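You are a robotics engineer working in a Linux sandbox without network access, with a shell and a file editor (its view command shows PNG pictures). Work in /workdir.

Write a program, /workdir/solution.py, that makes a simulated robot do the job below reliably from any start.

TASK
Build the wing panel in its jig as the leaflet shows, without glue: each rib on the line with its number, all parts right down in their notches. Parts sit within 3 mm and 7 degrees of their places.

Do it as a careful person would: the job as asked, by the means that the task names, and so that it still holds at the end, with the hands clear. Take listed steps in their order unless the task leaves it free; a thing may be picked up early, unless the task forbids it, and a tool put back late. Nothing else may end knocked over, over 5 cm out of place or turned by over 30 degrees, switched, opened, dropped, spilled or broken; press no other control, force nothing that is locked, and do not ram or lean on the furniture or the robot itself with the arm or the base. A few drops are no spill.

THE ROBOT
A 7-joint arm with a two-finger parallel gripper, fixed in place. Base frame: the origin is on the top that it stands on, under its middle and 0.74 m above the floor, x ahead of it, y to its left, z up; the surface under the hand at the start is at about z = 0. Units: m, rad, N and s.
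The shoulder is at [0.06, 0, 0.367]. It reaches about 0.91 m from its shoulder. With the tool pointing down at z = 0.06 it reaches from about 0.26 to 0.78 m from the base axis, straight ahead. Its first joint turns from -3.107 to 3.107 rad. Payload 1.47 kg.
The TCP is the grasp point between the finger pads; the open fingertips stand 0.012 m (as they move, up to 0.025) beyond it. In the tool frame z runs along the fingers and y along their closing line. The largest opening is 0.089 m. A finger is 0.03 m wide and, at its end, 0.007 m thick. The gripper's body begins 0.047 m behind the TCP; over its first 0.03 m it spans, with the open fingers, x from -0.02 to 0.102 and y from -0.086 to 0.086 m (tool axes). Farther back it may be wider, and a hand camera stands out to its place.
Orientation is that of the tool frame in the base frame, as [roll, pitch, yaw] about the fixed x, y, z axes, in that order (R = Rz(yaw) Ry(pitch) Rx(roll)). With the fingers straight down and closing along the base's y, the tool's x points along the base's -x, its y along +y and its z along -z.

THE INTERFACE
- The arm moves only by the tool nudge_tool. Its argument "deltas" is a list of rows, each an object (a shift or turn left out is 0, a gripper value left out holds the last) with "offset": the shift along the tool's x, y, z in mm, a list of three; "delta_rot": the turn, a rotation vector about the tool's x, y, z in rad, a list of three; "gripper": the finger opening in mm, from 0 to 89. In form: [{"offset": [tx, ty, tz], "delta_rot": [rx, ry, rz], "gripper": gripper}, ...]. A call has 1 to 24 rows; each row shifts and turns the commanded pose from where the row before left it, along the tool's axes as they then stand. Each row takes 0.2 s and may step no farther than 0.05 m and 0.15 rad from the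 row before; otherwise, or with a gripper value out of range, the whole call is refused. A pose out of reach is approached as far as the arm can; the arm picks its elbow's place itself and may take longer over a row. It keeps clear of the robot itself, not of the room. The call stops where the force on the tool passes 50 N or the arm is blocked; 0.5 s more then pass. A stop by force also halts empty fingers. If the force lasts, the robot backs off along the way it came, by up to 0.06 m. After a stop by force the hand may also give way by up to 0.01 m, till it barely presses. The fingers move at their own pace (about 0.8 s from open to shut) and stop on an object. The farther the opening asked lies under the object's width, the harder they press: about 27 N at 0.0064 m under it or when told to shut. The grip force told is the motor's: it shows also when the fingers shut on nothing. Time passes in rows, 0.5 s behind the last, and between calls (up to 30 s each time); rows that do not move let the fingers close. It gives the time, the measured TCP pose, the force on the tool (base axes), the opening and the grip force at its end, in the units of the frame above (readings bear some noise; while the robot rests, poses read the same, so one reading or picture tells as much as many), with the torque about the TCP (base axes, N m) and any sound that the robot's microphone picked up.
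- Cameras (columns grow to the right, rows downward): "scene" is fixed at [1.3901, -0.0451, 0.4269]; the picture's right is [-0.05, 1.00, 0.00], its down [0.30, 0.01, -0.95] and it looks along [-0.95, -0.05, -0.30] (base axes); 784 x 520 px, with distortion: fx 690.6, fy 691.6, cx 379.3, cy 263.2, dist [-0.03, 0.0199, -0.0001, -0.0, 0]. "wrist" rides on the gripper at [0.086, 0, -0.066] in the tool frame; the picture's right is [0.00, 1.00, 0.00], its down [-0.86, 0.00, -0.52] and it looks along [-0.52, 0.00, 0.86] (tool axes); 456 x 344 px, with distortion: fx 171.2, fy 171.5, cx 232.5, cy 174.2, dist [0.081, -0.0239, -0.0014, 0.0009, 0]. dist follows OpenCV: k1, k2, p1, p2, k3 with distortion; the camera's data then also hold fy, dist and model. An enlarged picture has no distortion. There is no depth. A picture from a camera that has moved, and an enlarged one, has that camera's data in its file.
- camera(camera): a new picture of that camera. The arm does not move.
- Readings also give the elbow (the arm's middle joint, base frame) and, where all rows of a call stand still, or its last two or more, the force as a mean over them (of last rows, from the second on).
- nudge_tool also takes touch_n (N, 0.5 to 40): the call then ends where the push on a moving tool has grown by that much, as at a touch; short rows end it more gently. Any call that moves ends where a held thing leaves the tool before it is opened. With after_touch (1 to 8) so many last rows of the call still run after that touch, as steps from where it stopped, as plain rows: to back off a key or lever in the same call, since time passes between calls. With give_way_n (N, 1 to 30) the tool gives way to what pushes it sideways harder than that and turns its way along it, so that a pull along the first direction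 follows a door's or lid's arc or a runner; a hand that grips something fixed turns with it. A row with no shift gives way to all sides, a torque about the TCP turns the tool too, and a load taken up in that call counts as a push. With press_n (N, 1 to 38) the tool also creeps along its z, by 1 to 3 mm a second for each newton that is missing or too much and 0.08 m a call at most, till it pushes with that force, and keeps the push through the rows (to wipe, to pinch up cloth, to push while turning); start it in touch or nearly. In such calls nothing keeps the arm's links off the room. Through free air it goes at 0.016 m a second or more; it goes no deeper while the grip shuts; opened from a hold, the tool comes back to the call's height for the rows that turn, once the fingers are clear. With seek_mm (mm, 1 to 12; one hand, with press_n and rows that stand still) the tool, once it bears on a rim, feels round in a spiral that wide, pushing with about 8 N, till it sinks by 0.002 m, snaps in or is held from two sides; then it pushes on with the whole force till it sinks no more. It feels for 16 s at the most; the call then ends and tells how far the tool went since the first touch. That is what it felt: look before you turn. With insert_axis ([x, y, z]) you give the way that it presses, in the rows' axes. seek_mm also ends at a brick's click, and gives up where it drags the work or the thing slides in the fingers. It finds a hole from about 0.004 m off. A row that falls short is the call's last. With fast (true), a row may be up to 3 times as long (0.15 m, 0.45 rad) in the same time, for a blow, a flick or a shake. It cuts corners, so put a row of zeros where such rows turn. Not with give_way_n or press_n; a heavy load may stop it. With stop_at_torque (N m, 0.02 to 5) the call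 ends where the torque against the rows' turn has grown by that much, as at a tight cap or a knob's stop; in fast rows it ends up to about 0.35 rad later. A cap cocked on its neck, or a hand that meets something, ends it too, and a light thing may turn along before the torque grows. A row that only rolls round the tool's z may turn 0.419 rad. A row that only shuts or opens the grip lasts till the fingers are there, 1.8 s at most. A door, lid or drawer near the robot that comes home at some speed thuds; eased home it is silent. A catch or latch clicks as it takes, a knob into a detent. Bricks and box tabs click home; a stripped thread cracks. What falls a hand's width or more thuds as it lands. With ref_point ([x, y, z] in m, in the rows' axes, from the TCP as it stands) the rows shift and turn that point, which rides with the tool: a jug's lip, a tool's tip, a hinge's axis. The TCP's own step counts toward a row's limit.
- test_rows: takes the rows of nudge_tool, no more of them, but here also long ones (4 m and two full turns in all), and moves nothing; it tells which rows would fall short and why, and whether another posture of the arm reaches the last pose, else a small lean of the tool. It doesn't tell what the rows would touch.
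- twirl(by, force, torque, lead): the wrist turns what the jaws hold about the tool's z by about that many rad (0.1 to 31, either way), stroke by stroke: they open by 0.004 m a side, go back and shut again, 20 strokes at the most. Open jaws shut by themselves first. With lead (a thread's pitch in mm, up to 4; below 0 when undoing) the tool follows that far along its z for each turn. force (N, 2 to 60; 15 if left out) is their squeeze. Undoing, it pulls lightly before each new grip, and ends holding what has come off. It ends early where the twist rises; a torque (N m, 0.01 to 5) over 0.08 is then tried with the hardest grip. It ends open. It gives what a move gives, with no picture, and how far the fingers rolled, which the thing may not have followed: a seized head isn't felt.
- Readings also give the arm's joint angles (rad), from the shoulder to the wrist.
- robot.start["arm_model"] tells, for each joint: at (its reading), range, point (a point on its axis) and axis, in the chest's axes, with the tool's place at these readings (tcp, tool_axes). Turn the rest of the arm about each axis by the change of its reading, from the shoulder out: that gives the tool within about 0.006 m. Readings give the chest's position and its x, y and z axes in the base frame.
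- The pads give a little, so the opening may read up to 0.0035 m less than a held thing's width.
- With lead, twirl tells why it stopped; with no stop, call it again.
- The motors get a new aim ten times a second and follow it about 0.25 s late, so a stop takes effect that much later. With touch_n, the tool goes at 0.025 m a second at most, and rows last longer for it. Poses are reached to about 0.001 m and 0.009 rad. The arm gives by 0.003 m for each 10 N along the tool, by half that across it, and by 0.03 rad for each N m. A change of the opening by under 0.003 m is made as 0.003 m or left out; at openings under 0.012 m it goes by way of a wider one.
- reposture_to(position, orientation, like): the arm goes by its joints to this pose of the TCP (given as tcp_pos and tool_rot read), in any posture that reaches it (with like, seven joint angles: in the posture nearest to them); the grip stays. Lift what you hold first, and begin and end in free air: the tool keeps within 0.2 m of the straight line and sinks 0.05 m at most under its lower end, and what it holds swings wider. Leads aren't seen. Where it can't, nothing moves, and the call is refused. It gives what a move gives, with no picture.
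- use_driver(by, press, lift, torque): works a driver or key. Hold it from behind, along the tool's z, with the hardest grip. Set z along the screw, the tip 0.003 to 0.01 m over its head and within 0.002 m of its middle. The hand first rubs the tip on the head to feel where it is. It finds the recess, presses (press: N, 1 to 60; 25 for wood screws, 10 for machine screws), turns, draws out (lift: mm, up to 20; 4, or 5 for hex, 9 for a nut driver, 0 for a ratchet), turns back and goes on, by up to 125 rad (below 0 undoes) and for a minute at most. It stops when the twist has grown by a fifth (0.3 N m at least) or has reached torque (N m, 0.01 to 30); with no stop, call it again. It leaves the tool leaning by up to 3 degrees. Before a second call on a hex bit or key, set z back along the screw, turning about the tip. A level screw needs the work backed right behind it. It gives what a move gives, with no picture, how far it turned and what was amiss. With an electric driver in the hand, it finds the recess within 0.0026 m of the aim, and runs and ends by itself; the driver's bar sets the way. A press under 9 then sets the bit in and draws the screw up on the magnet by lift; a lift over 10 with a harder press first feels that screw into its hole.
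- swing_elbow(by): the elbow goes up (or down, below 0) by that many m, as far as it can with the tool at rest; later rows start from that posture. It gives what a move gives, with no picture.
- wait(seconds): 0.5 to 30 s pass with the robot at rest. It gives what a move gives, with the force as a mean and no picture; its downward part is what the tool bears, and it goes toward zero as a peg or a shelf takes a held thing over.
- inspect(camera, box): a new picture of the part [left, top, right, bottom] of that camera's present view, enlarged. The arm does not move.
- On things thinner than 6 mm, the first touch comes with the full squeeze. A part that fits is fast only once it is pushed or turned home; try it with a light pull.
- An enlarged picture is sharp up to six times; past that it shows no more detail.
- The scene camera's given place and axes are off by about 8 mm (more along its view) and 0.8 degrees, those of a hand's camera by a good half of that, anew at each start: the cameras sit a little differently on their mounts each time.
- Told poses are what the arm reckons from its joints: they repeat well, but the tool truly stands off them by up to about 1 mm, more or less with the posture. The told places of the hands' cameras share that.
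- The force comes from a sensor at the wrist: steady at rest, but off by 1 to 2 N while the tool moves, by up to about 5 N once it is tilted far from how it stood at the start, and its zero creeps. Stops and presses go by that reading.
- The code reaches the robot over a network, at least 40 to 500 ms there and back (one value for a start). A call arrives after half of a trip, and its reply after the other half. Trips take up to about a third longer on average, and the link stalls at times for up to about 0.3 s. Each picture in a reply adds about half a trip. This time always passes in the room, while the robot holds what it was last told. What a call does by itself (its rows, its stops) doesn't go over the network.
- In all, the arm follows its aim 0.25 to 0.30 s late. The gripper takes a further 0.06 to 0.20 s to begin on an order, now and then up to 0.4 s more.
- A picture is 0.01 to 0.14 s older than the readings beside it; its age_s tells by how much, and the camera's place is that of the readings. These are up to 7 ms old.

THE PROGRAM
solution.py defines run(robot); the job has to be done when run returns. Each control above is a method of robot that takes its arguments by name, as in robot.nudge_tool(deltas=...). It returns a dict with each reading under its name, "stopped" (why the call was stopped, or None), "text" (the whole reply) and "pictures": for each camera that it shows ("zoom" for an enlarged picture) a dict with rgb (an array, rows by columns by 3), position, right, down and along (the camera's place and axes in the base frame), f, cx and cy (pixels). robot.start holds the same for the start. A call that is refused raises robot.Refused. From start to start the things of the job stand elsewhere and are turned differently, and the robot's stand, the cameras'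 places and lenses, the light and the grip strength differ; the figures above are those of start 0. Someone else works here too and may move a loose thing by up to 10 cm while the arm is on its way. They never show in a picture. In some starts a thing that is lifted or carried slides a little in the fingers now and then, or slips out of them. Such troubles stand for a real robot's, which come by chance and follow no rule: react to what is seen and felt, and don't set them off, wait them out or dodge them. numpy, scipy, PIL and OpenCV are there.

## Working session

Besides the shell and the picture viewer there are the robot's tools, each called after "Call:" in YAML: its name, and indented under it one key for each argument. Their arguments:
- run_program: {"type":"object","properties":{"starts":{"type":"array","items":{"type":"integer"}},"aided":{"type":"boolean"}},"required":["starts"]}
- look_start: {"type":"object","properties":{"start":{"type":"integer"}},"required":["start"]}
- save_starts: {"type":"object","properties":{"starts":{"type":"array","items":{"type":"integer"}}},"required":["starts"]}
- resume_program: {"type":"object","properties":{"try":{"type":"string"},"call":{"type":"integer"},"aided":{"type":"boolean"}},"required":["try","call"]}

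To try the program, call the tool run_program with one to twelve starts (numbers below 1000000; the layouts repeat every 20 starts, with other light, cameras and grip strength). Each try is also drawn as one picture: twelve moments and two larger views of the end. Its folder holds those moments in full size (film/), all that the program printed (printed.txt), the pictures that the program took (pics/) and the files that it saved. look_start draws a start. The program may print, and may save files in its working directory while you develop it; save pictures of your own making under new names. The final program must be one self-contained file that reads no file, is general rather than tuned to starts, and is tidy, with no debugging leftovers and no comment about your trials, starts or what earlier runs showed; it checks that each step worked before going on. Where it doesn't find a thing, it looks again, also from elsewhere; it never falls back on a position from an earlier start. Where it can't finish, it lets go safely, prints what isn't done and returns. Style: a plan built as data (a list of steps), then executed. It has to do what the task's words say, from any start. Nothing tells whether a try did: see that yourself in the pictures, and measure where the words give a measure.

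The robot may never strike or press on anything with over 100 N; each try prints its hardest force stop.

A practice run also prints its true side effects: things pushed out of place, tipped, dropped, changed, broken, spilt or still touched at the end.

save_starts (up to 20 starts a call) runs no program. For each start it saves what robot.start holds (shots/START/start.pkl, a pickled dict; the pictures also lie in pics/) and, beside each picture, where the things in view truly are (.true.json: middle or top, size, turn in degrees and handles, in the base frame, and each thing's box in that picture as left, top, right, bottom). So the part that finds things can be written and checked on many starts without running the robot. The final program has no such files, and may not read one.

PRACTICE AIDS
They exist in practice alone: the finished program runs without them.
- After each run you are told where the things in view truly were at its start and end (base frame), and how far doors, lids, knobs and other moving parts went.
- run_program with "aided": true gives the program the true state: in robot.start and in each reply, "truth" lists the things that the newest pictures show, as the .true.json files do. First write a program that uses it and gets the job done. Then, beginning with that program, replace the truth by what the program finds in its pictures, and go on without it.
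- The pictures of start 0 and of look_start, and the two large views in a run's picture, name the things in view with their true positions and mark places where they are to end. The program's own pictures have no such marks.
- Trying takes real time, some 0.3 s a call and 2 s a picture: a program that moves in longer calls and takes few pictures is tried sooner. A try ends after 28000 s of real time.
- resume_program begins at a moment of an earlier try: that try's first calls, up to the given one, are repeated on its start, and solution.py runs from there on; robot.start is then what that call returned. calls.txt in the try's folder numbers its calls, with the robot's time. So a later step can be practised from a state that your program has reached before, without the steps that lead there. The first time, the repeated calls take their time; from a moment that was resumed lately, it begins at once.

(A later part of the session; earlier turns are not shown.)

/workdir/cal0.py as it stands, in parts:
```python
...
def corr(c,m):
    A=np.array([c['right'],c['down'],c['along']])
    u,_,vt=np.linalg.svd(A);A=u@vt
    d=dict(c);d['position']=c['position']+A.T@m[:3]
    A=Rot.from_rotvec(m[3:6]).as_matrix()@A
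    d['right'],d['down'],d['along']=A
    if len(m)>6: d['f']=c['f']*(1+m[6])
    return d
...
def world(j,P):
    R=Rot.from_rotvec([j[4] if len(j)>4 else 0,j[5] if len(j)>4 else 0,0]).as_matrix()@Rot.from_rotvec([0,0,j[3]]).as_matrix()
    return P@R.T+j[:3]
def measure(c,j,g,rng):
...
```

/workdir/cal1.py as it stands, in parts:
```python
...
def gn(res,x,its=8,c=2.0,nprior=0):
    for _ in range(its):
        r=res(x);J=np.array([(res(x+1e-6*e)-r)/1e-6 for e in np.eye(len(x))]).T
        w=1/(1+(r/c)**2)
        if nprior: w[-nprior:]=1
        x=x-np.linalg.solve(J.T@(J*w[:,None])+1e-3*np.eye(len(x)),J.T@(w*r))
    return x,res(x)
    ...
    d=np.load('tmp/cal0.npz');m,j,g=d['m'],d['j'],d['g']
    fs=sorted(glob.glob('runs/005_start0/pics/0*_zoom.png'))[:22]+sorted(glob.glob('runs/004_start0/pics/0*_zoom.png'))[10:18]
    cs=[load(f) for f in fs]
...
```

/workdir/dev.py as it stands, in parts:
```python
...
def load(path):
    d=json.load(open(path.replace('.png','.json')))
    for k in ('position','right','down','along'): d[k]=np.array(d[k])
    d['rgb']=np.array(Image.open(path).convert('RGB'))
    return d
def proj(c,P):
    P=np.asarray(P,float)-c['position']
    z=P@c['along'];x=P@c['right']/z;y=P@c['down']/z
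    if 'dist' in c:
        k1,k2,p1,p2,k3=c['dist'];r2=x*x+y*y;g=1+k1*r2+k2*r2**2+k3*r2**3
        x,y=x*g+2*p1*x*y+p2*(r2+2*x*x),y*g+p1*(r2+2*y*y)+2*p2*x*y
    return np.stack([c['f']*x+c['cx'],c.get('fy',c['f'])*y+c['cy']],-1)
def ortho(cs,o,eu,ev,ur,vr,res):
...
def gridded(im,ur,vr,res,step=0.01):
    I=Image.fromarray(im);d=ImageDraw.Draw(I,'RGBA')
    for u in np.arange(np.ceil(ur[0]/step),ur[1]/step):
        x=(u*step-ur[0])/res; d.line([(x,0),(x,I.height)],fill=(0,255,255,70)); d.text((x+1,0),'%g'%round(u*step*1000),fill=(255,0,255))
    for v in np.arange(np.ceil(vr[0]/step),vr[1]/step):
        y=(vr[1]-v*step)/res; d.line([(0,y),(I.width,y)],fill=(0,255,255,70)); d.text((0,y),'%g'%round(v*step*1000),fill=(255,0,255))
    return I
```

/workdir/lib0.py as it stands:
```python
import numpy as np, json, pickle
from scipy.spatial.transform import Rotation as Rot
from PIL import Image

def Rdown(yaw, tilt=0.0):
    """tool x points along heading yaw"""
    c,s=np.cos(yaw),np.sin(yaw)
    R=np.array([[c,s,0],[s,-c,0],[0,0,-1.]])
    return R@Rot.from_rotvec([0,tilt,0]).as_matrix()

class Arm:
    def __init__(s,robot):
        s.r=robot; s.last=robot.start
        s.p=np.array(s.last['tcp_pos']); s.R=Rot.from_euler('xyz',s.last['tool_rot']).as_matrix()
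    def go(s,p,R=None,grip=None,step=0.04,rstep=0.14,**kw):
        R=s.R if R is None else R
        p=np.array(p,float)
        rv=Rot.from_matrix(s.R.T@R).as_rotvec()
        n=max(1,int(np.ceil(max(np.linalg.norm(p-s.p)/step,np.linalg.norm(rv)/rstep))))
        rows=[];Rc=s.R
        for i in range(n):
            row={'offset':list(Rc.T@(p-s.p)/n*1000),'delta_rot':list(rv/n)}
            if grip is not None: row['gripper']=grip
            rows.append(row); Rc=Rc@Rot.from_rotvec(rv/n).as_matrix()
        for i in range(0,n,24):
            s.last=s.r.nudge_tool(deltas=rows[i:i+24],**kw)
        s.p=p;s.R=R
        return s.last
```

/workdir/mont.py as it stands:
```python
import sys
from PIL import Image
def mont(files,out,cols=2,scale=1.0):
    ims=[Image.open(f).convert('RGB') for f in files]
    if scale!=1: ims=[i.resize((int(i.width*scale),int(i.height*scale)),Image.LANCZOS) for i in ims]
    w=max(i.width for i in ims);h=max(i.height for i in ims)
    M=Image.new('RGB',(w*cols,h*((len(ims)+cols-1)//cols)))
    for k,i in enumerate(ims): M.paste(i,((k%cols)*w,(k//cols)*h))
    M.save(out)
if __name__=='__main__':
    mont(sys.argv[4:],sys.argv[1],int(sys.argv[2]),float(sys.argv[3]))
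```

View /workdir/tmp/a.png

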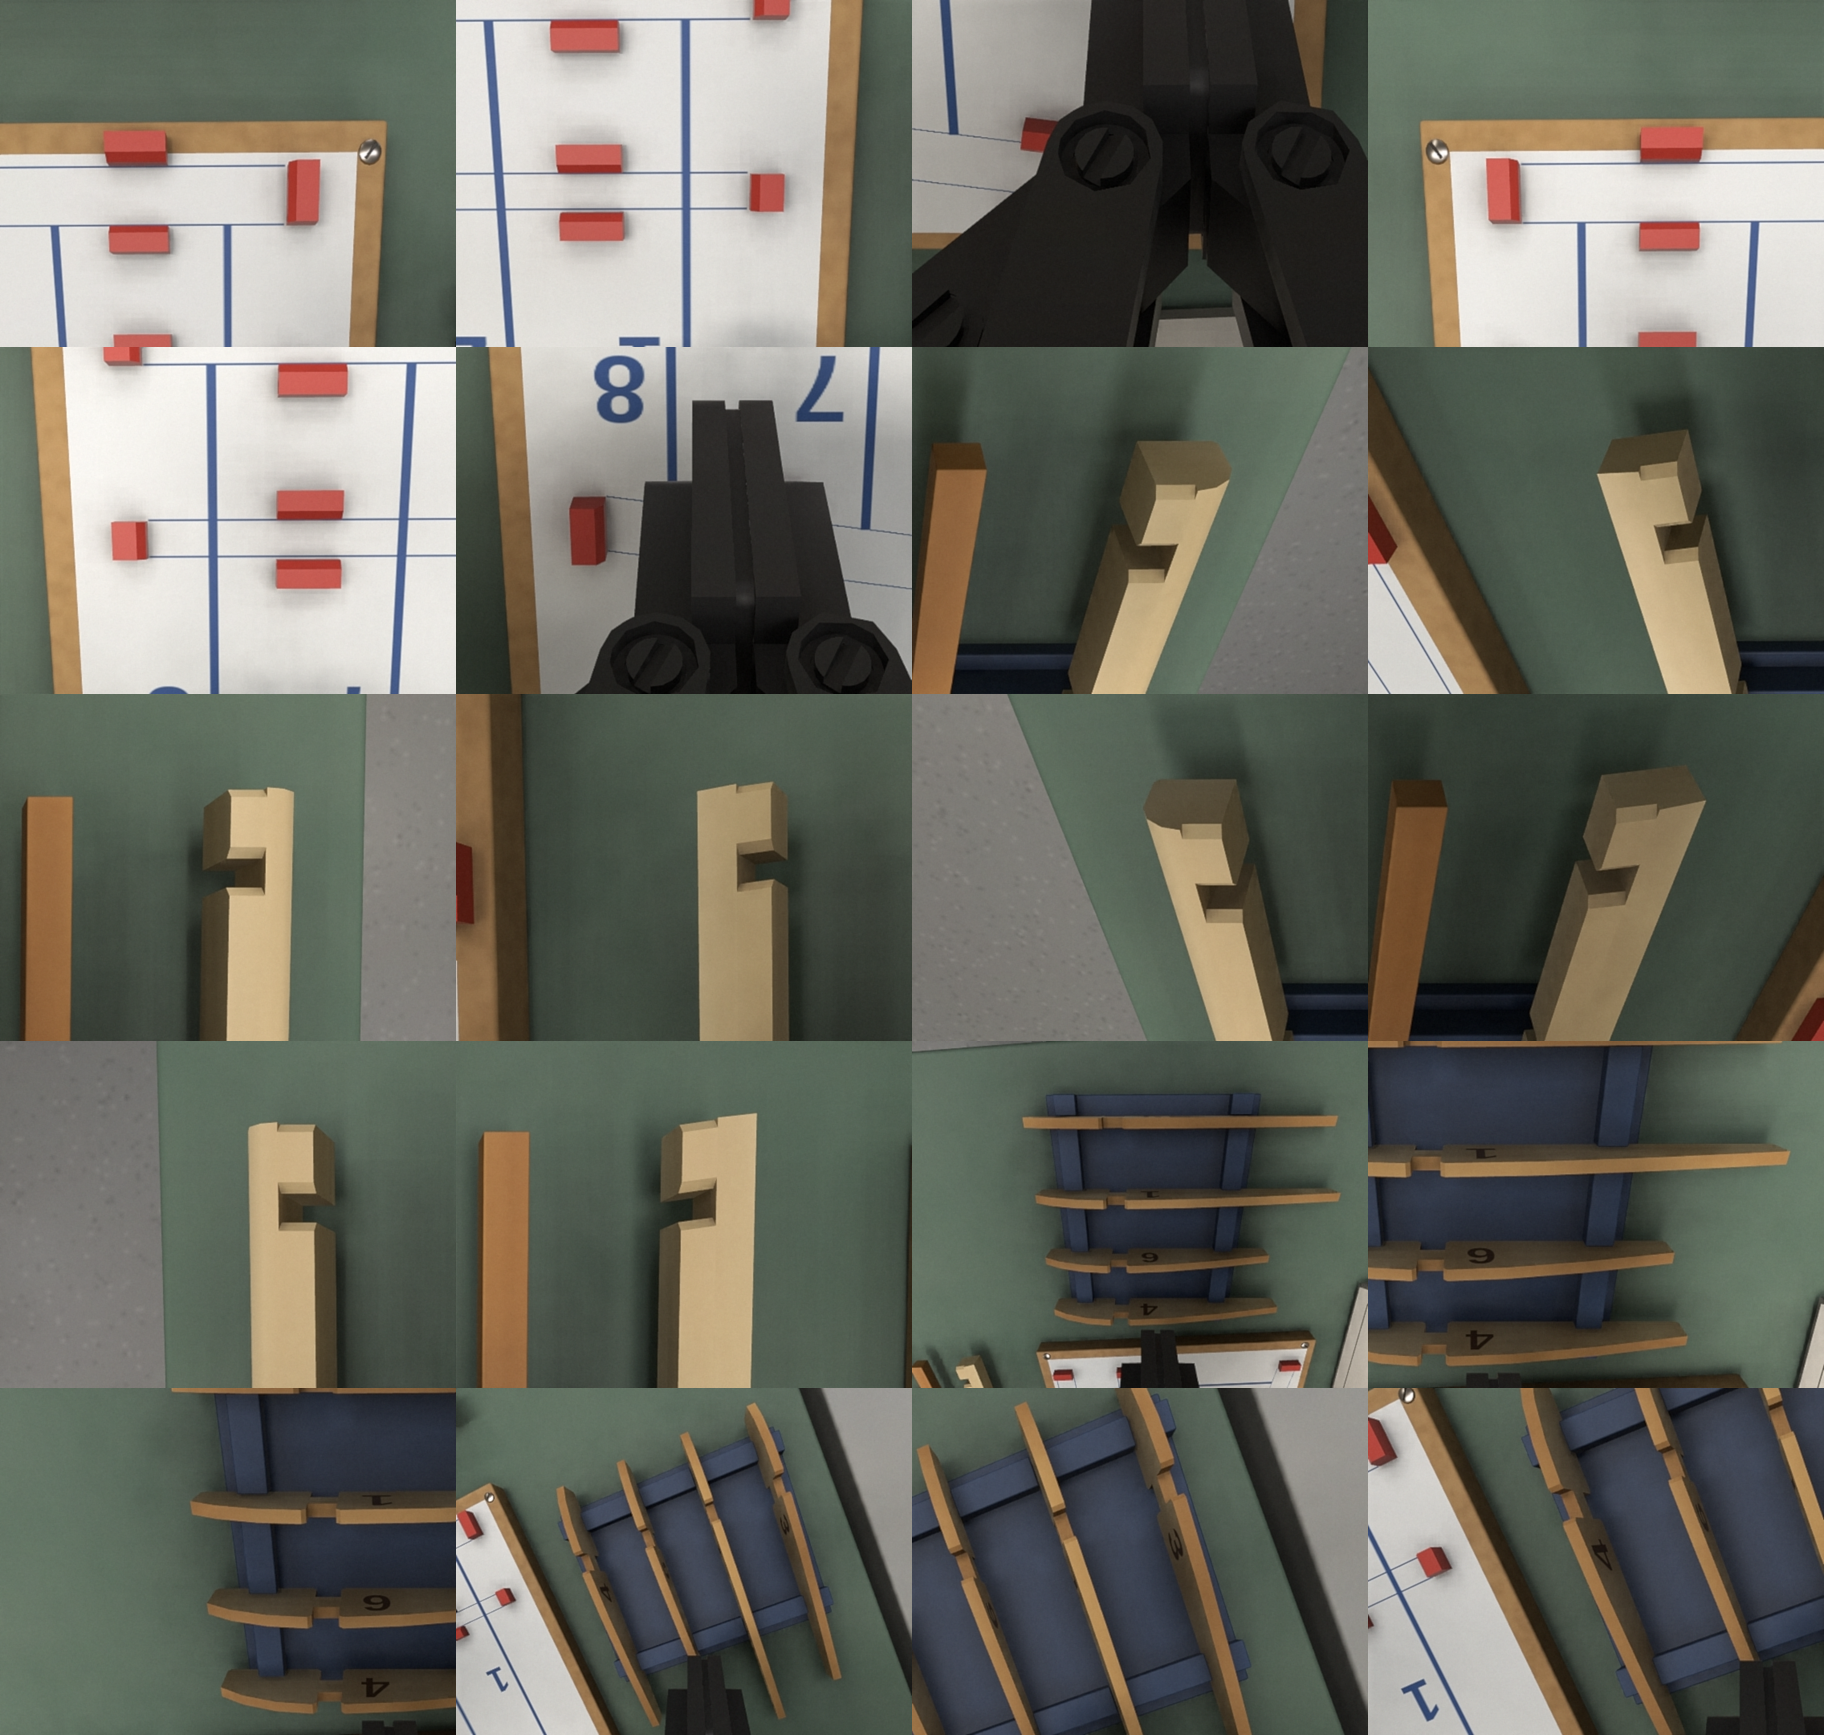

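```bash
cd /workdir; cat > t.py <<'EOF'
from cal2 import *
d=np.load('tmp/cal2.npz');m,j,g=d['m'],d['j'],d['g']
sc=[load(f'runs/004_start0/pics/00{i}_zoom.png') for i in range(1,7)]
ms=np.zeros(6)
# hand-picked block tops to begin with
pick=[(2,(402,838-521),(-.166,0,.006)),(2,(505,897-521),(-.166,-.0425,.006)),(2,(150,680-521),(-.166,.118,.006)),(3,(1322-784,718-521),(.166,0,.006)),(3,(1432-784,758-521),(.166,-.0425,.006)),(3,(1146-784,650-521),(.166,.0715,.006))]
def res(x): return np.r_[np.concatenate([proj(corr(sc[i],x),world(j,np.array([P])))[0]-q for i,q,P in pick]),x[:3]/0.005]
ms,r=gn(res,ms,c=100);print(ms,r)
for rng in (0.002,0.001,0.0005):
    obs=[measure(corr(c,ms),j,g,rng) for c in sc]
    P=world(j,pts(g)[0])
    def res(x): return np.concatenate([((proj(corr(c,x),P[o[:,0].astype(int)])-o[:,1:3])*o[:,3:5]).sum(1)/0.3 for c,o in zip(sc,obs)])
    ms,r=gn(res,ms);print(ms,len(r),np.median(abs(r))*.3)
np.save('tmp/ms0.npy',ms)
sc=[corr(c,ms) for c in sc]
ims=[]
for c,ctr,yaw in ((sc[1],(0.333,0.087),157),(sc[0],(0.643,-0.396),132),(sc[1],(0.296,0.087),157)):
    a=np.radians(yaw);n=np.array([np.cos(a),np.sin(a),0]);e=np.array([-np.sin(a),np.cos(a),0])
    ur=(-.08,.08);vr=(-0.002,.036)
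    im=ortho([c],np.r_[ctr,0]-0.002*n,e,[0,0,1],ur,vr,0.0001);ims.append(gridded(im,ur,vr,0.0001,0.005))
M=Image.new('RGB',(1600,1140))
for i,I in enumerate(ims): M.paste(I,(0,380*i))
M.save('tmp/a.png')
EOF
python3 t.py
```

```text
[-0.00349076 -0.00344725 -0.00325063 -0.00932905 -0.00892666  0.00134081] [ 0.39988783 -2.23421214  0.18975179  1.80830489 -0.94356953  0.38656457
 -0.97153524 -1.45571153 -0.77266051  0.03417444  2.14877738  1.45507106
 -0.69815176 -0.68944976 -0.65012668]
[-0.00497525 -0.00088691  0.00374716 -0.01046869 -0.00983171  0.00411943] 372 0.12067305833579704
[-0.00519808 -0.00078324  0.00386054 -0.01055375 -0.01002698  0.00410619] 385 0.12061054488216959
[-0.00517096 -0.00077794  0.00384732 -0.01055847 -0.01000556  0.00409907] 384 0.11889635991445152
```

View /workdir/tmp/a.png

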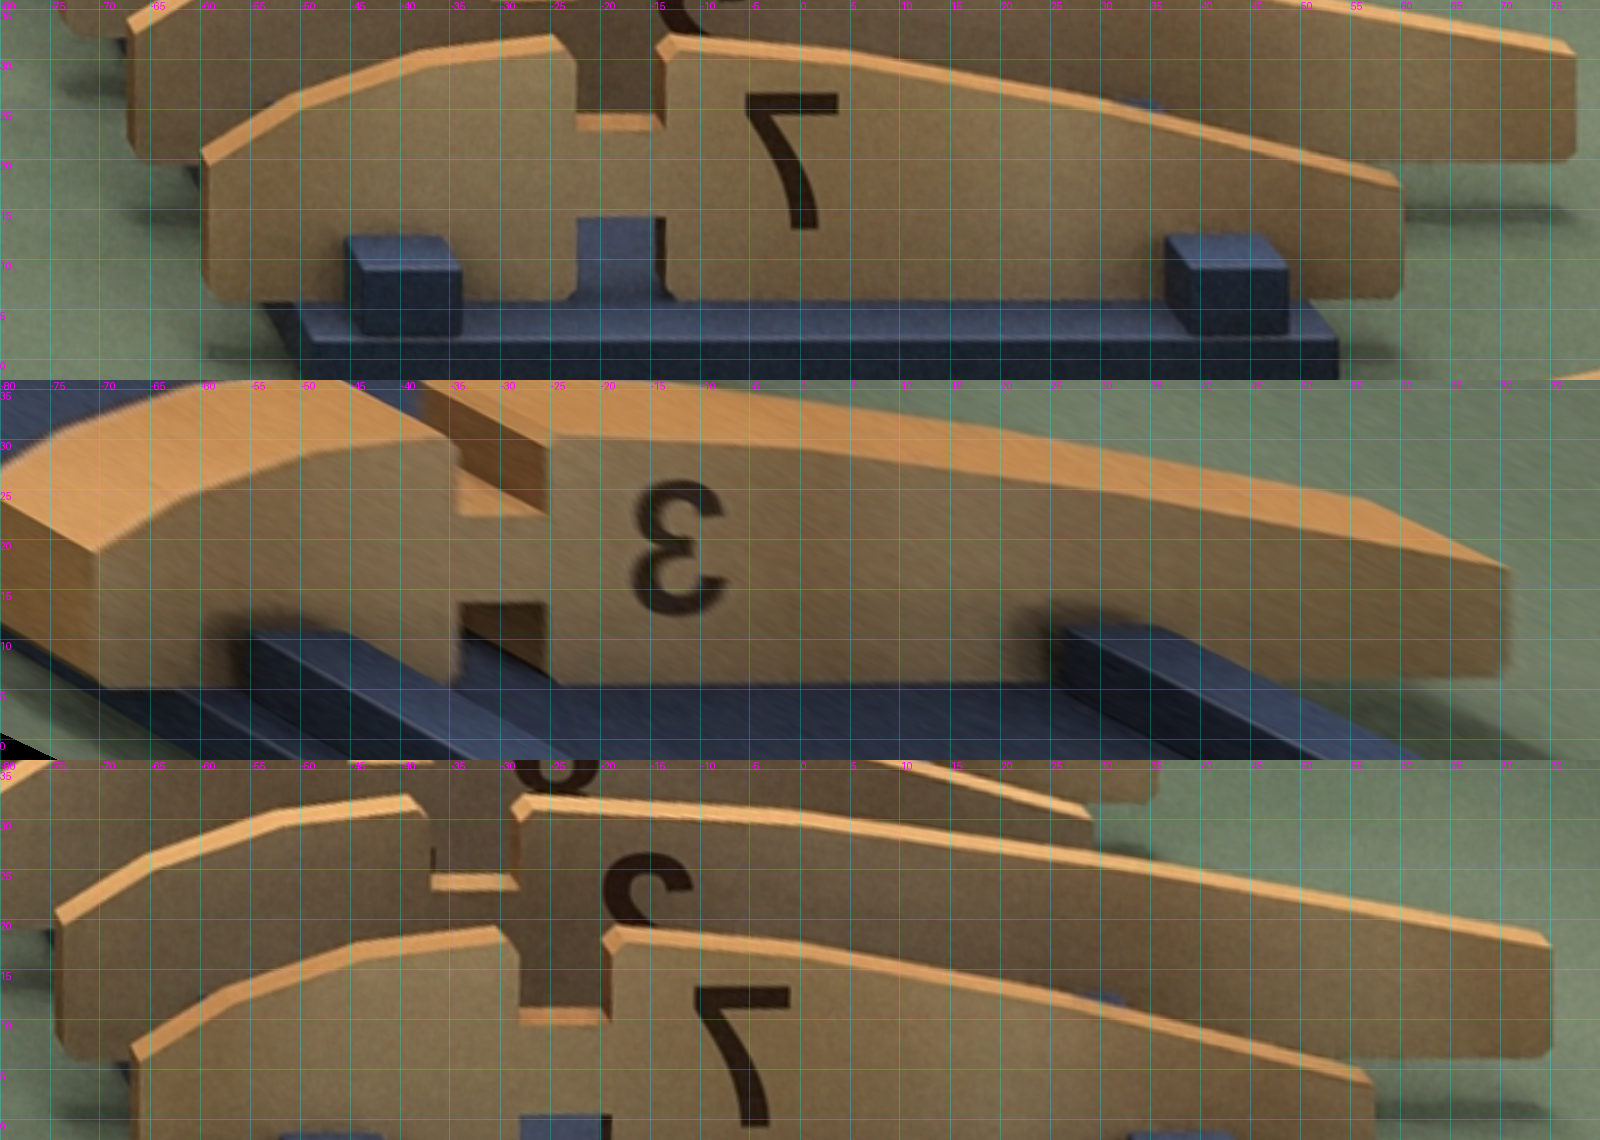

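```bash
cd /workdir; cat > t.py <<'EOF'
from cal2 import *
d=np.load('tmp/cal2.npz');m,j,g=d['m'],d['j'],d['g']
L=lambda n,r='006':corr(load(f'runs/{r}_start0/pics/{n:03d}_zoom.png'),m)
a=np.radians(135);eu=np.array([np.cos(a),np.sin(a),0]);ev=np.array([-np.sin(a),np.cos(a),0]);ez=np.array([0,0,1.])
S=np.array([0.574,-0.043,0])
M=Image.new('RGB',(1800,1300))
res=0.0001
def put(c,o,e1,e2,ur,vr,xy):
    M.paste(gridded(ortho([c],o,e1,e2,ur,vr,res),ur,vr,res,0.005),xy)
# top planes
put(L(57),S+ez*.026,eu,ev,(.125,.17),(-.066,-.042),(0,0))
put(L(72),S+ez*.026,eu,ev,(-.17,-.125),(-.066,-.042),(450,0))
put(L(58),S+ez*.023,eu,ev,(.125,.17),(.042,.066),(900,0))
put(L(73),S+ez*.023,eu,ev,(-.17,-.125),(.042,.066),(1350,0))
put(L(50),S+ez*.026,eu,ev,(.125,.17),(-.066,-.042),(0,240))
put(L(65),S+ez*.026,eu,ev,(-.17,-.125),(-.066,-.042),(450,240))
put(L(51),S+ez*.023,eu,ev,(.125,.17),(.042,.066),(900,240))
put(L(66),S+ez*.023,eu,ev,(-.17,-.125),(.042,.066),(1350,240))
put(L(50),S+eu*.161,ev,ez,(-.07,-.025),(.008,.032),(0,480))
put(L(65),S-eu*.161,ev,ez,(-.07,-.025),(.008,.032),(450,480))
put(L(51),S+eu*.1625,ev,ez,(.025,.07),(.008,.032),(900,480))
put(L(66),S-eu*.1625,ev,ez,(.025,.07),(.008,.032),(1350,480))
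ms=np.load('tmp/ms0.npy');sc=[corr(load(f'runs/004_start0/pics/00{i}_zoom.png'),ms) for i in range(1,7)]
put(sc[4],S-eu*.161,ev,ez,(-.07,-.025),(.008,.032),(0,720))
put(sc[4],S-eu*.1625,ev,ez,(.025,.07),(.008,.032),(450,720))
put(sc[4],S+ev*.0475,eu,ez,(-.17,-.08),(.008,.032),(900,720))
J=j[:3]
put(sc[2],J-eu*.1335,ev,ez,(-.065,.025),(-.004,.012),(0,960))
put(sc[2],J-ev*.049,eu,ez,(-.18,-.09),(-.004,.012),(900,960))
put(sc[2],J-ev*.004,eu,ez,(-.18,-.09),(-.004,.012),(900,1130))
M.save('tmp/a.png')
cs=[corr(load(f),m) for f in sorted(glob.glob('runs/004_start0/pics/0*_zoom.png'))[6:]]
M=Image.new('RGB',(1800,1100))
ur=(-.18,.18);vr=(-.07,.07)
M.paste(gridded(ortho(cs[12:],S+ez*.0245,eu,ev,ur,vr,0.0002),ur,vr,0.0002),(0,0))
vr=(-.065,.015)
M.paste(gridded(ortho(cs[:12],J,eu,ev,ur,vr,0.0002),ur,vr,0.0002),(0,700))
M.save('tmp/b.png')
EOF
python3 t.py
```

```text
(no output)
```

View /workdir/tmp/a.png

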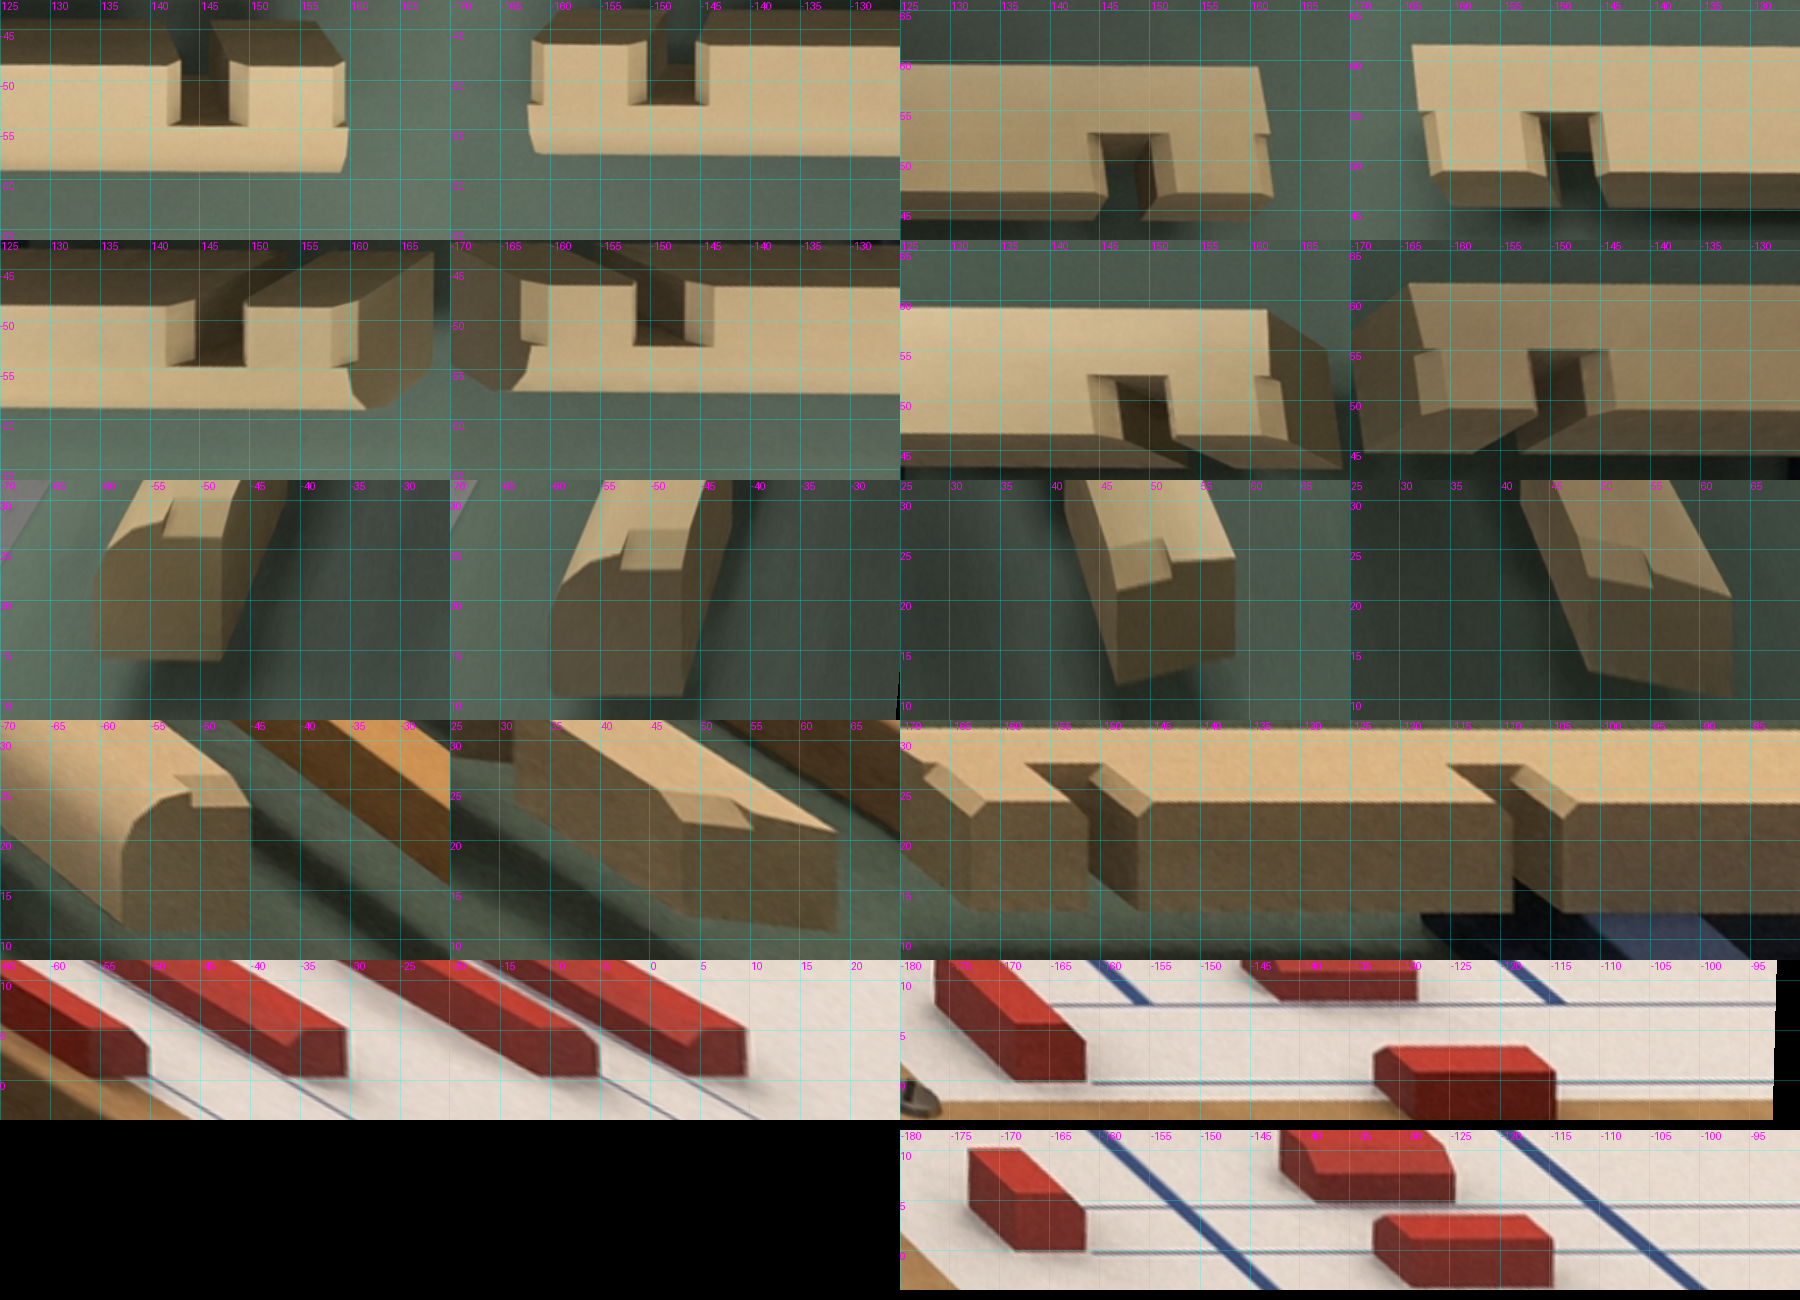

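View /workdir/tmp/b.png

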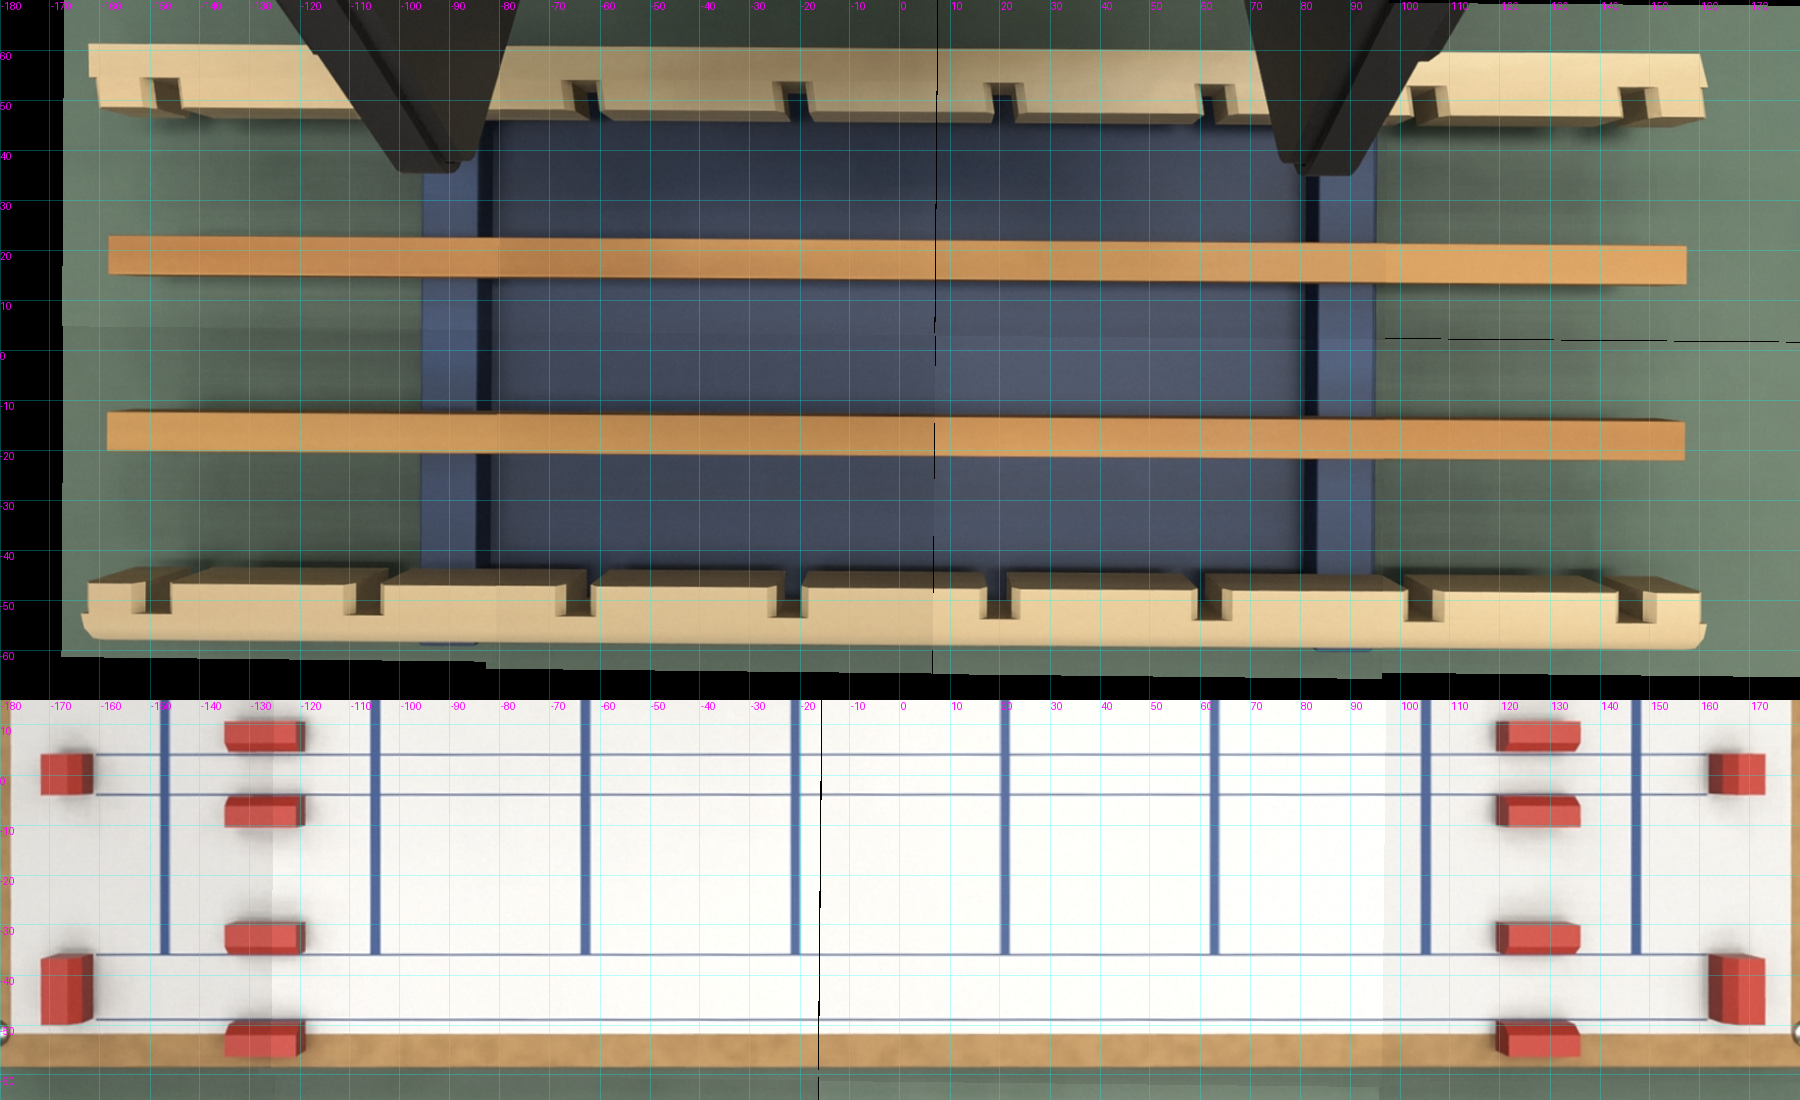

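```bash
cd /workdir; cat > body.py <<'EOF'
def test(robot,a,way):
    rows=[];p,R=a.p,a.R
    for q,S in way:
        q=np.array(q)
        rows.append({'offset':list(R.T@(q-p)*1000),'delta_rot':list(Rot.from_matrix(R.T@S).as_rotvec())});p,R=q,S
    return robot.test_rows(deltas=rows)
def run(robot):
    a=Arm(robot)
    a.go(a.p+[0,0,.08])
    a.go([0.45,-0.12,0.3])
    a.go([0.45,-0.12,0.3],Rdown(np.radians(270)))
    r=a.go([0.45,-0.12,0.25],Rdown(np.radians(360+20)),grip=20)
    print(r['text'])
    first=True
    for xy,yaw in (((0.187,0.066),38),((0.202,0.094),15),((0.212,0.026),15),((0.222,-0.03),25),((0.237,0.121),67),((0.694,-0.418),50),((0.71,-0.41),45),((0.72,-0.44),45),((0.667,-0.06),-44),((0.667,-0.06),136),((0.3,-0.2),136),((0.3,-0.2),-44),((0.33,-0.1),45)):
        for tilt in (0,-0.3,0.3):
            R=Rdown(np.radians(yaw),tilt)
            r=test(robot,a,[([*xy,0.12],R),([*xy,0.04],R)])
            if first: print(r);first=False
            print(xy,yaw,tilt,r['text'].replace('\n',' | '))
    r=a.go([0.28,0.0,0.25],Rdown(np.radians(0)));print(r['text'])
    robot.inspect(camera='wrist',box=[0,0,456,344])
    robot.camera(camera='scene')
    r=a.go([0.26,0.06,0.15],Rdown(np.radians(38)));print(r['text'])
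    robot.inspect(camera='wrist',box=[0,0,456,344])
    robot.camera(camera='scene')
    robot.inspect(camera='scene',box=[200,60,500,260])
EOF
cat lib0.py body.py > solution.py
```

```text
(no output)
```

Call:
run_program:
  starts: [2]

```text
start 2: the program ran to its end; ended at 27 s after 50 calls; force stops 0; side effects: none; picture: runs/007_start2/film.png
truly, at the start (base frame, m): leading edge middle [0.536, -0.01, 0.019], turned 136.0 degrees; trailing edge middle [0.46, -0.087, 0.018], turned 136.0 degrees; spruce spar middle [0.511, -0.036, 0.016], turned 136.0 degrees; spruce spar middle [0.486, -0.061, 0.016], turned 136.0 degrees; wing rib middle [0.628, -0.37, 0.019], turned 137.0 degrees; wing rib middle [0.222, 0.007, 0.019], turned 128.0 degrees; wing rib middle [0.657, -0.389, 0.019], turned 137.0 degrees; wing rib middle [0.584, -0.318, 0.019], turned 137.0 degrees; wing rib middle [0.187, 0.066, 0.019], turned 128.0 degrees; wing rib middle [0.613, -0.337, 0.019], turned 137.0 degrees; wing rib middle [0.255, -0.01, 0.019], turned 128.0 degrees; wing rib middle [0.215, 0.045, 0.019], turned 128.0 degrees; leaflet middle [0.19, -0.407, 0.133], turned 137.0 degrees; masking tape middle [-0.078, -0.233, 0.013], turned -45.0 degrees
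truly, at the end (base frame, m): leading edge middle [0.536, -0.01, 0.019], turned 136.0 degrees; trailing edge middle [0.46, -0.087, 0.018], turned 136.0 degrees; spruce spar middle [0.511, -0.036, 0.016], turned 136.0 degrees; spruce spar middle [0.486, -0.061, 0.016], turned 136.0 degrees; wing rib middle [0.628, -0.37, 0.019], turned 137.0 degrees; wing rib middle [0.222, 0.007, 0.019], turned 128.0 degrees; wing rib middle [0.657, -0.389, 0.019], turned 137.0 degrees; wing rib middle [0.584, -0.318, 0.019], turned 137.0 degrees; wing rib middle [0.187, 0.066, 0.019], turned 128.0 degrees; wing rib middle [0.613, -0.337, 0.019], turned 137.0 degrees; wing rib middle [0.255, -0.01, 0.019], turned 128.0 degrees; wing rib middle [0.215, 0.045, 0.019], turned 128.0 degrees; rib holder middle [0.224, 0.03, 0.007], turned 128.0 degrees; stick rest middle [0.498, -0.048, 0.006], turned 136.0 degrees
osture reaches the last pose from here; it does with the tool turned by [-0.367, -0.367, 0.0] rad about the base axes)
(0.71, -0.41) 45 -0.3 would fall short: row 1, 2 (row 1: the arm is stretched; short by 0.07 m and 0.087 rad; no clear posture reaches the last pose from here)
(0.71, -0.41) 45 0.3 would fall short: row 1, 2 (row 1: the arm is stretched; short by 0.033 m and 0.035 rad; no clear posture reaches the last pose from here; it does with the tool turned by [-0.349, -0.349, -0.157] rad about the base axes)
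(0.72, -0.44) 45 0 would fall short: row 1, 2 (row 1: the arm is stretched; short by 0.075 m and 0.07 rad; no clear posture reaches the last pose from here)
(0.72, -0.44) 45 -0.3 would fall short: row 1, 2 (row 1: the arm is stretched; short by 0.095 m and 0.105 rad; no clear posture reaches the last pose from here)
(0.72, -0.44) 45 0.3 would fall short: row 1, 2 (row 1: the arm is stretched; short by 0.06 m and 0.07 rad; no clear posture reaches the last pose from here)
(0.667, -0.06) -44 0 every row is in reach
(0.667, -0.06) -44 -0.3 every row is in reach
(0.667, -0.06) -44 0.3 every row is in reach
(0.667, -0.06) 136 0 every row is in reach
(0.667, -0.06) 136 -0.3 every row is in reach
(0.667, -0.06) 136 0.3 every row is in reach
(0.3, -0.2) 136 0 every row is in reach
(0.3, -0.2) 136 -0.3 every row is in reach
(0.3, -0.2) 136 0.3 every row is in reach
(0.3, -0.2) -44 0 every row is in reach
(0.3, -0.2) -44 -0.3 every row is in reach
(0.3, -0.2) -44 0.3 every row is in reach
(0.33, -0.1) 45 0 every row is in reach
(0.33, -0.1) 45 -0.3 every row is in reach
(0.33, -0.1) 45 0.3 every row is in reach
time_s: 23.7
tcp_pos: [0.2793, -0.0003, 0.2498]
tool_rot: [3.141, -0.002, 0.002]
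wrist_force: [-0.1, -0.1, 0.5]
torque: [0.01, -0.02, 0.0]
opening: 0.0196
grasp_force: 0.0
joint angles: [-0.389, -0.951, 0.403, 2.948, 0.361, 1.129, -0.307]
elbow: [-0.1269, 0.099, 0.5771]
joints allow a turn about the tool's z of: [1.047, -4.189]
chest position: [0.0001, -0.0, 0.3672]
chest axes: [[1.0, 0.0, 0.0], [0.0, 1.0, 0.0], [0.0, 0.0, 1.0]]
time_s: 26.2
tcp_pos: [0.2591, 0.0601, 0.1508]
tool_rot: [-3.14, 0.007, 0.667]
wrist_force: [0.2, -0.3, 0.2]
torque: [0.05, 0.02, 0.0]
opening: 0.0196
grasp_force: 0.1
joint angles: [-0.007, -0.635, 0.478, 3.133, 0.468, 0.649, -0.663]
elbow: [-0.0758, 0.025, 0.6311]
joints allow a turn about the tool's z of: [0.0, -3.491]
chest position: [0.0001, -0.0, 0.3672]
chest axes: [[1.0, 0.0, 0.0], [0.0, 1.0, 0.0], [0.0, 0.0, 1.0]]
```

```bash
cd /workdir; cut -c1-330 runs/007_start2/printed.txt | grep -v chest; cd runs/007_start2/pics; python3 ../../../mont.py ../../../tmp/a.png 2 1 $(ls *.png | tail -n 4)
```

```text
time_s: 12.2
tcp_pos: [0.4495, -0.12, 0.2499]
tool_rot: [-3.14, 0.003, 0.351]
wrist_force: [0.1, -0.1, 0.3]
torque: [0.02, 0.01, 0.01]
opening: 0.0196
grasp_force: 0.1
joint angles: [-0.606, -0.103, 0.304, 2.386, 0.038, 0.857, -0.681]
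elbow: [0.085, 0.0021, 0.6641]
joints allow a turn about the tool's z of: [4.538, -2.269]
{'stopped': None, 'text': "would fall short: row 1, 2 (row 1: the arm would meet the robot's body; short by 0.099 m and 0.105 rad; another posture of the arm reaches the last pose)", 'would fall short': "row 1, 2 (row 1: the arm would meet the robot's body; short by 0.099 m and 0.105 rad; another posture of the arm reaches the l
(0.187, 0.066) 38 0 would fall short: row 1, 2 (row 1: the arm would meet the robot's body; short by 0.099 m and 0.105 rad; another posture of the arm reaches the last pose)
(0.187, 0.066) 38 -0.3 every row is in reach
(0.187, 0.066) 38 0.3 would fall short: row 1, 2 (row 1: the arm would meet the robot's body; short by 0.14 m and 0.175 rad; no clear posture reaches the last pose from here; it does with the tool turned by [-0.157, 0.209, 0.0] rad about the base axes)
(0.202, 0.094) 15 0 would fall short: row 1, 2 (row 1: the arm would meet the robot's body; short by 0.059 m and 0.017 rad; another posture of the arm reaches the last pose)
(0.202, 0.094) 15 -0.3 every row is in reach
(0.202, 0.094) 15 0.3 would fall short: row 1, 2 (row 1: the arm would meet the robot's body; short by 0.143 m and 0.14 rad; no clear posture reaches the last pose from here; it does with the tool turned by [-0.227, 0.14, -0.052] rad about the base axes)
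(0.212, 0.026) 15 0 would fall short: row 1, 2 (row 1: the arm would meet the robot's body; short by 0.052 m and 0.017 rad; another posture of the arm reaches the last pose)
(0.212, 0.026) 15 -0.3 every row is in reach
(0.212, 0.026) 15 0.3 would fall short: row 1, 2 (row 1: the arm would meet the robot's body; short by 0.116 m and 0.122 rad; no clear posture reaches the last pose from here; it does with the tool turned by [-0.227, 0.14, -0.052] rad about the base axes)
(0.222, -0.03) 25 0 would fall short: row 1, 2 (row 1: the arm would meet the robot's body; short by 0.046 m and 0.017 rad; another posture of the arm reaches the last pose)
(0.222, -0.03) 25 -0.3 every row is in reach
(0.222, -0.03) 25 0.3 would fall short: row 1, 2 (row 1: the arm would meet the robot's body; short by 0.088 m and 0.105 rad; another posture of the arm reaches the last pose)
(0.237, 0.121) 67 0 every row is in reach
(0.237, 0.121) 67 -0.3 every row is in reach
(0.237, 0.121) 67 0.3 would fall short: row 1 (row 1: the arm would meet the robot's body; short by 0.06 m and 0.157 rad; another posture of the arm reaches the last pose)
(0.694, -0.418) 50 0 would fall short: row 1, 2 (row 1: the arm is stretched; short by 0.038 m and 0.052 rad; no clear posture reaches the last pose from here; it does with the tool turned by [-0.332, -0.401, 0.0] rad about the base axes)
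(0.694, -0.418) 50 -0.3 would fall short: row 1, 2 (row 1: the arm is stretched; short by 0.054 m and 0.087 rad; no clear posture reaches the last pose from here; it does with the tool turned by [-0.314, -0.384, 0.157] rad about the base axes)
(0.694, -0.418) 50 0.3 would fall short: row 1, 2 (row 1: the arm is stretched; short by 0.03 m and 0.052 rad; no clear posture reaches the last pose from here; it does with the tool turned by [-0.314, -0.384, -0.157] rad about the base axes)
(0.71, -0.41) 45 0 would fall short: row 1, 2 (row 1: the arm is stretched; short by 0.047 m and 0.052 rad; no clear posture reaches the last pose from here; it does with the tool turned by [-0.367, -0.367, 0.0] rad about the base axes)
(0.71, -0.41) 45 -0.3 would fall short: row 1, 2 (row 1: the arm is stretched; short by 0.07 m and 0.087 rad; no clear posture reaches the last pose from here)
(0.71, -0.41) 45 0.3 would fall short: row 1, 2 (row 1: the arm is stretched; short by 0.033 m and 0.035 rad; no clear posture reaches the last pose from here; it does with the tool turned by [-0.349, -0.349, -0.157] rad about the base axes)
(0.72, -0.44) 45 0 would fall short: row 1, 2 (row 1: the arm is stretched; short by 0.075 m and 0.07 rad; no clear posture reaches the last pose from here)
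(0.72, -0.44) 45 -0.3 would fall short: row 1, 2 (row 1: the arm is stretched; short by 0.095 m and 0.105 rad; no clear posture reaches the last pose from here)
(0.72, -0.44) 45 0.3 would fall short: row 1, 2 (row 1: the arm is stretched; short by 0.06 m and 0.07 rad; no clear posture reaches the last pose from here)
(0.667, -0.06) -44 0 every row is in reach
(0.667, -0.06) -44 -0.3 every row is in reach
(0.667, -0.06) -44 0.3 every row is in reach
(0.667, -0.06) 136 0 every row is in reach
(0.667, -0.06) 136 -0.3 every row is in reach
(0.667, -0.06) 136 0.3 every row is in reach
(0.3, -0.2) 136 0 every row is in reach
(0.3, -0.2) 136 -0.3 every row is in reach
(0.3, -0.2) 136 0.3 every row is in reach
(0.3, -0.2) -44 0 every row is in reach
(0.3, -0.2) -44 -0.3 every row is in reach
(0.3, -0.2) -44 0.3 every row is in reach
(0.33, -0.1) 45 0 every row is in reach
(0.33, -0.1) 45 -0.3 every row is in reach
(0.33, -0.1) 45 0.3 every row is in reach
time_s: 23.7
tcp_pos: [0.2793, -0.0003, 0.2498]
tool_rot: [3.141, -0.002, 0.002]
wrist_force: [-0.1, -0.1, 0.5]
torque: [0.01, -0.02, 0.0]
opening: 0.0196
grasp_force: 0.0
joint angles: [-0.389, -0.951, 0.403, 2.948, 0.361, 1.129, -0.307]
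elbow: [-0.1269, 0.099, 0.5771]
joints allow a turn about the tool's z of: [1.047, -4.189]
time_s: 26.2
tcp_pos: [0.2591, 0.0601, 0.1508]
tool_rot: [-3.14, 0.007, 0.667]
wrist_force: [0.2, -0.3, 0.2]
torque: [0.05, 0.02, 0.0]
opening: 0.0196
grasp_force: 0.1
joint angles: [-0.007, -0.635, 0.478, 3.133, 0.468, 0.649, -0.663]
elbow: [-0.0758, 0.025, 0.6311]
joints allow a turn about the tool's z of: [0.0, -3.491]
```

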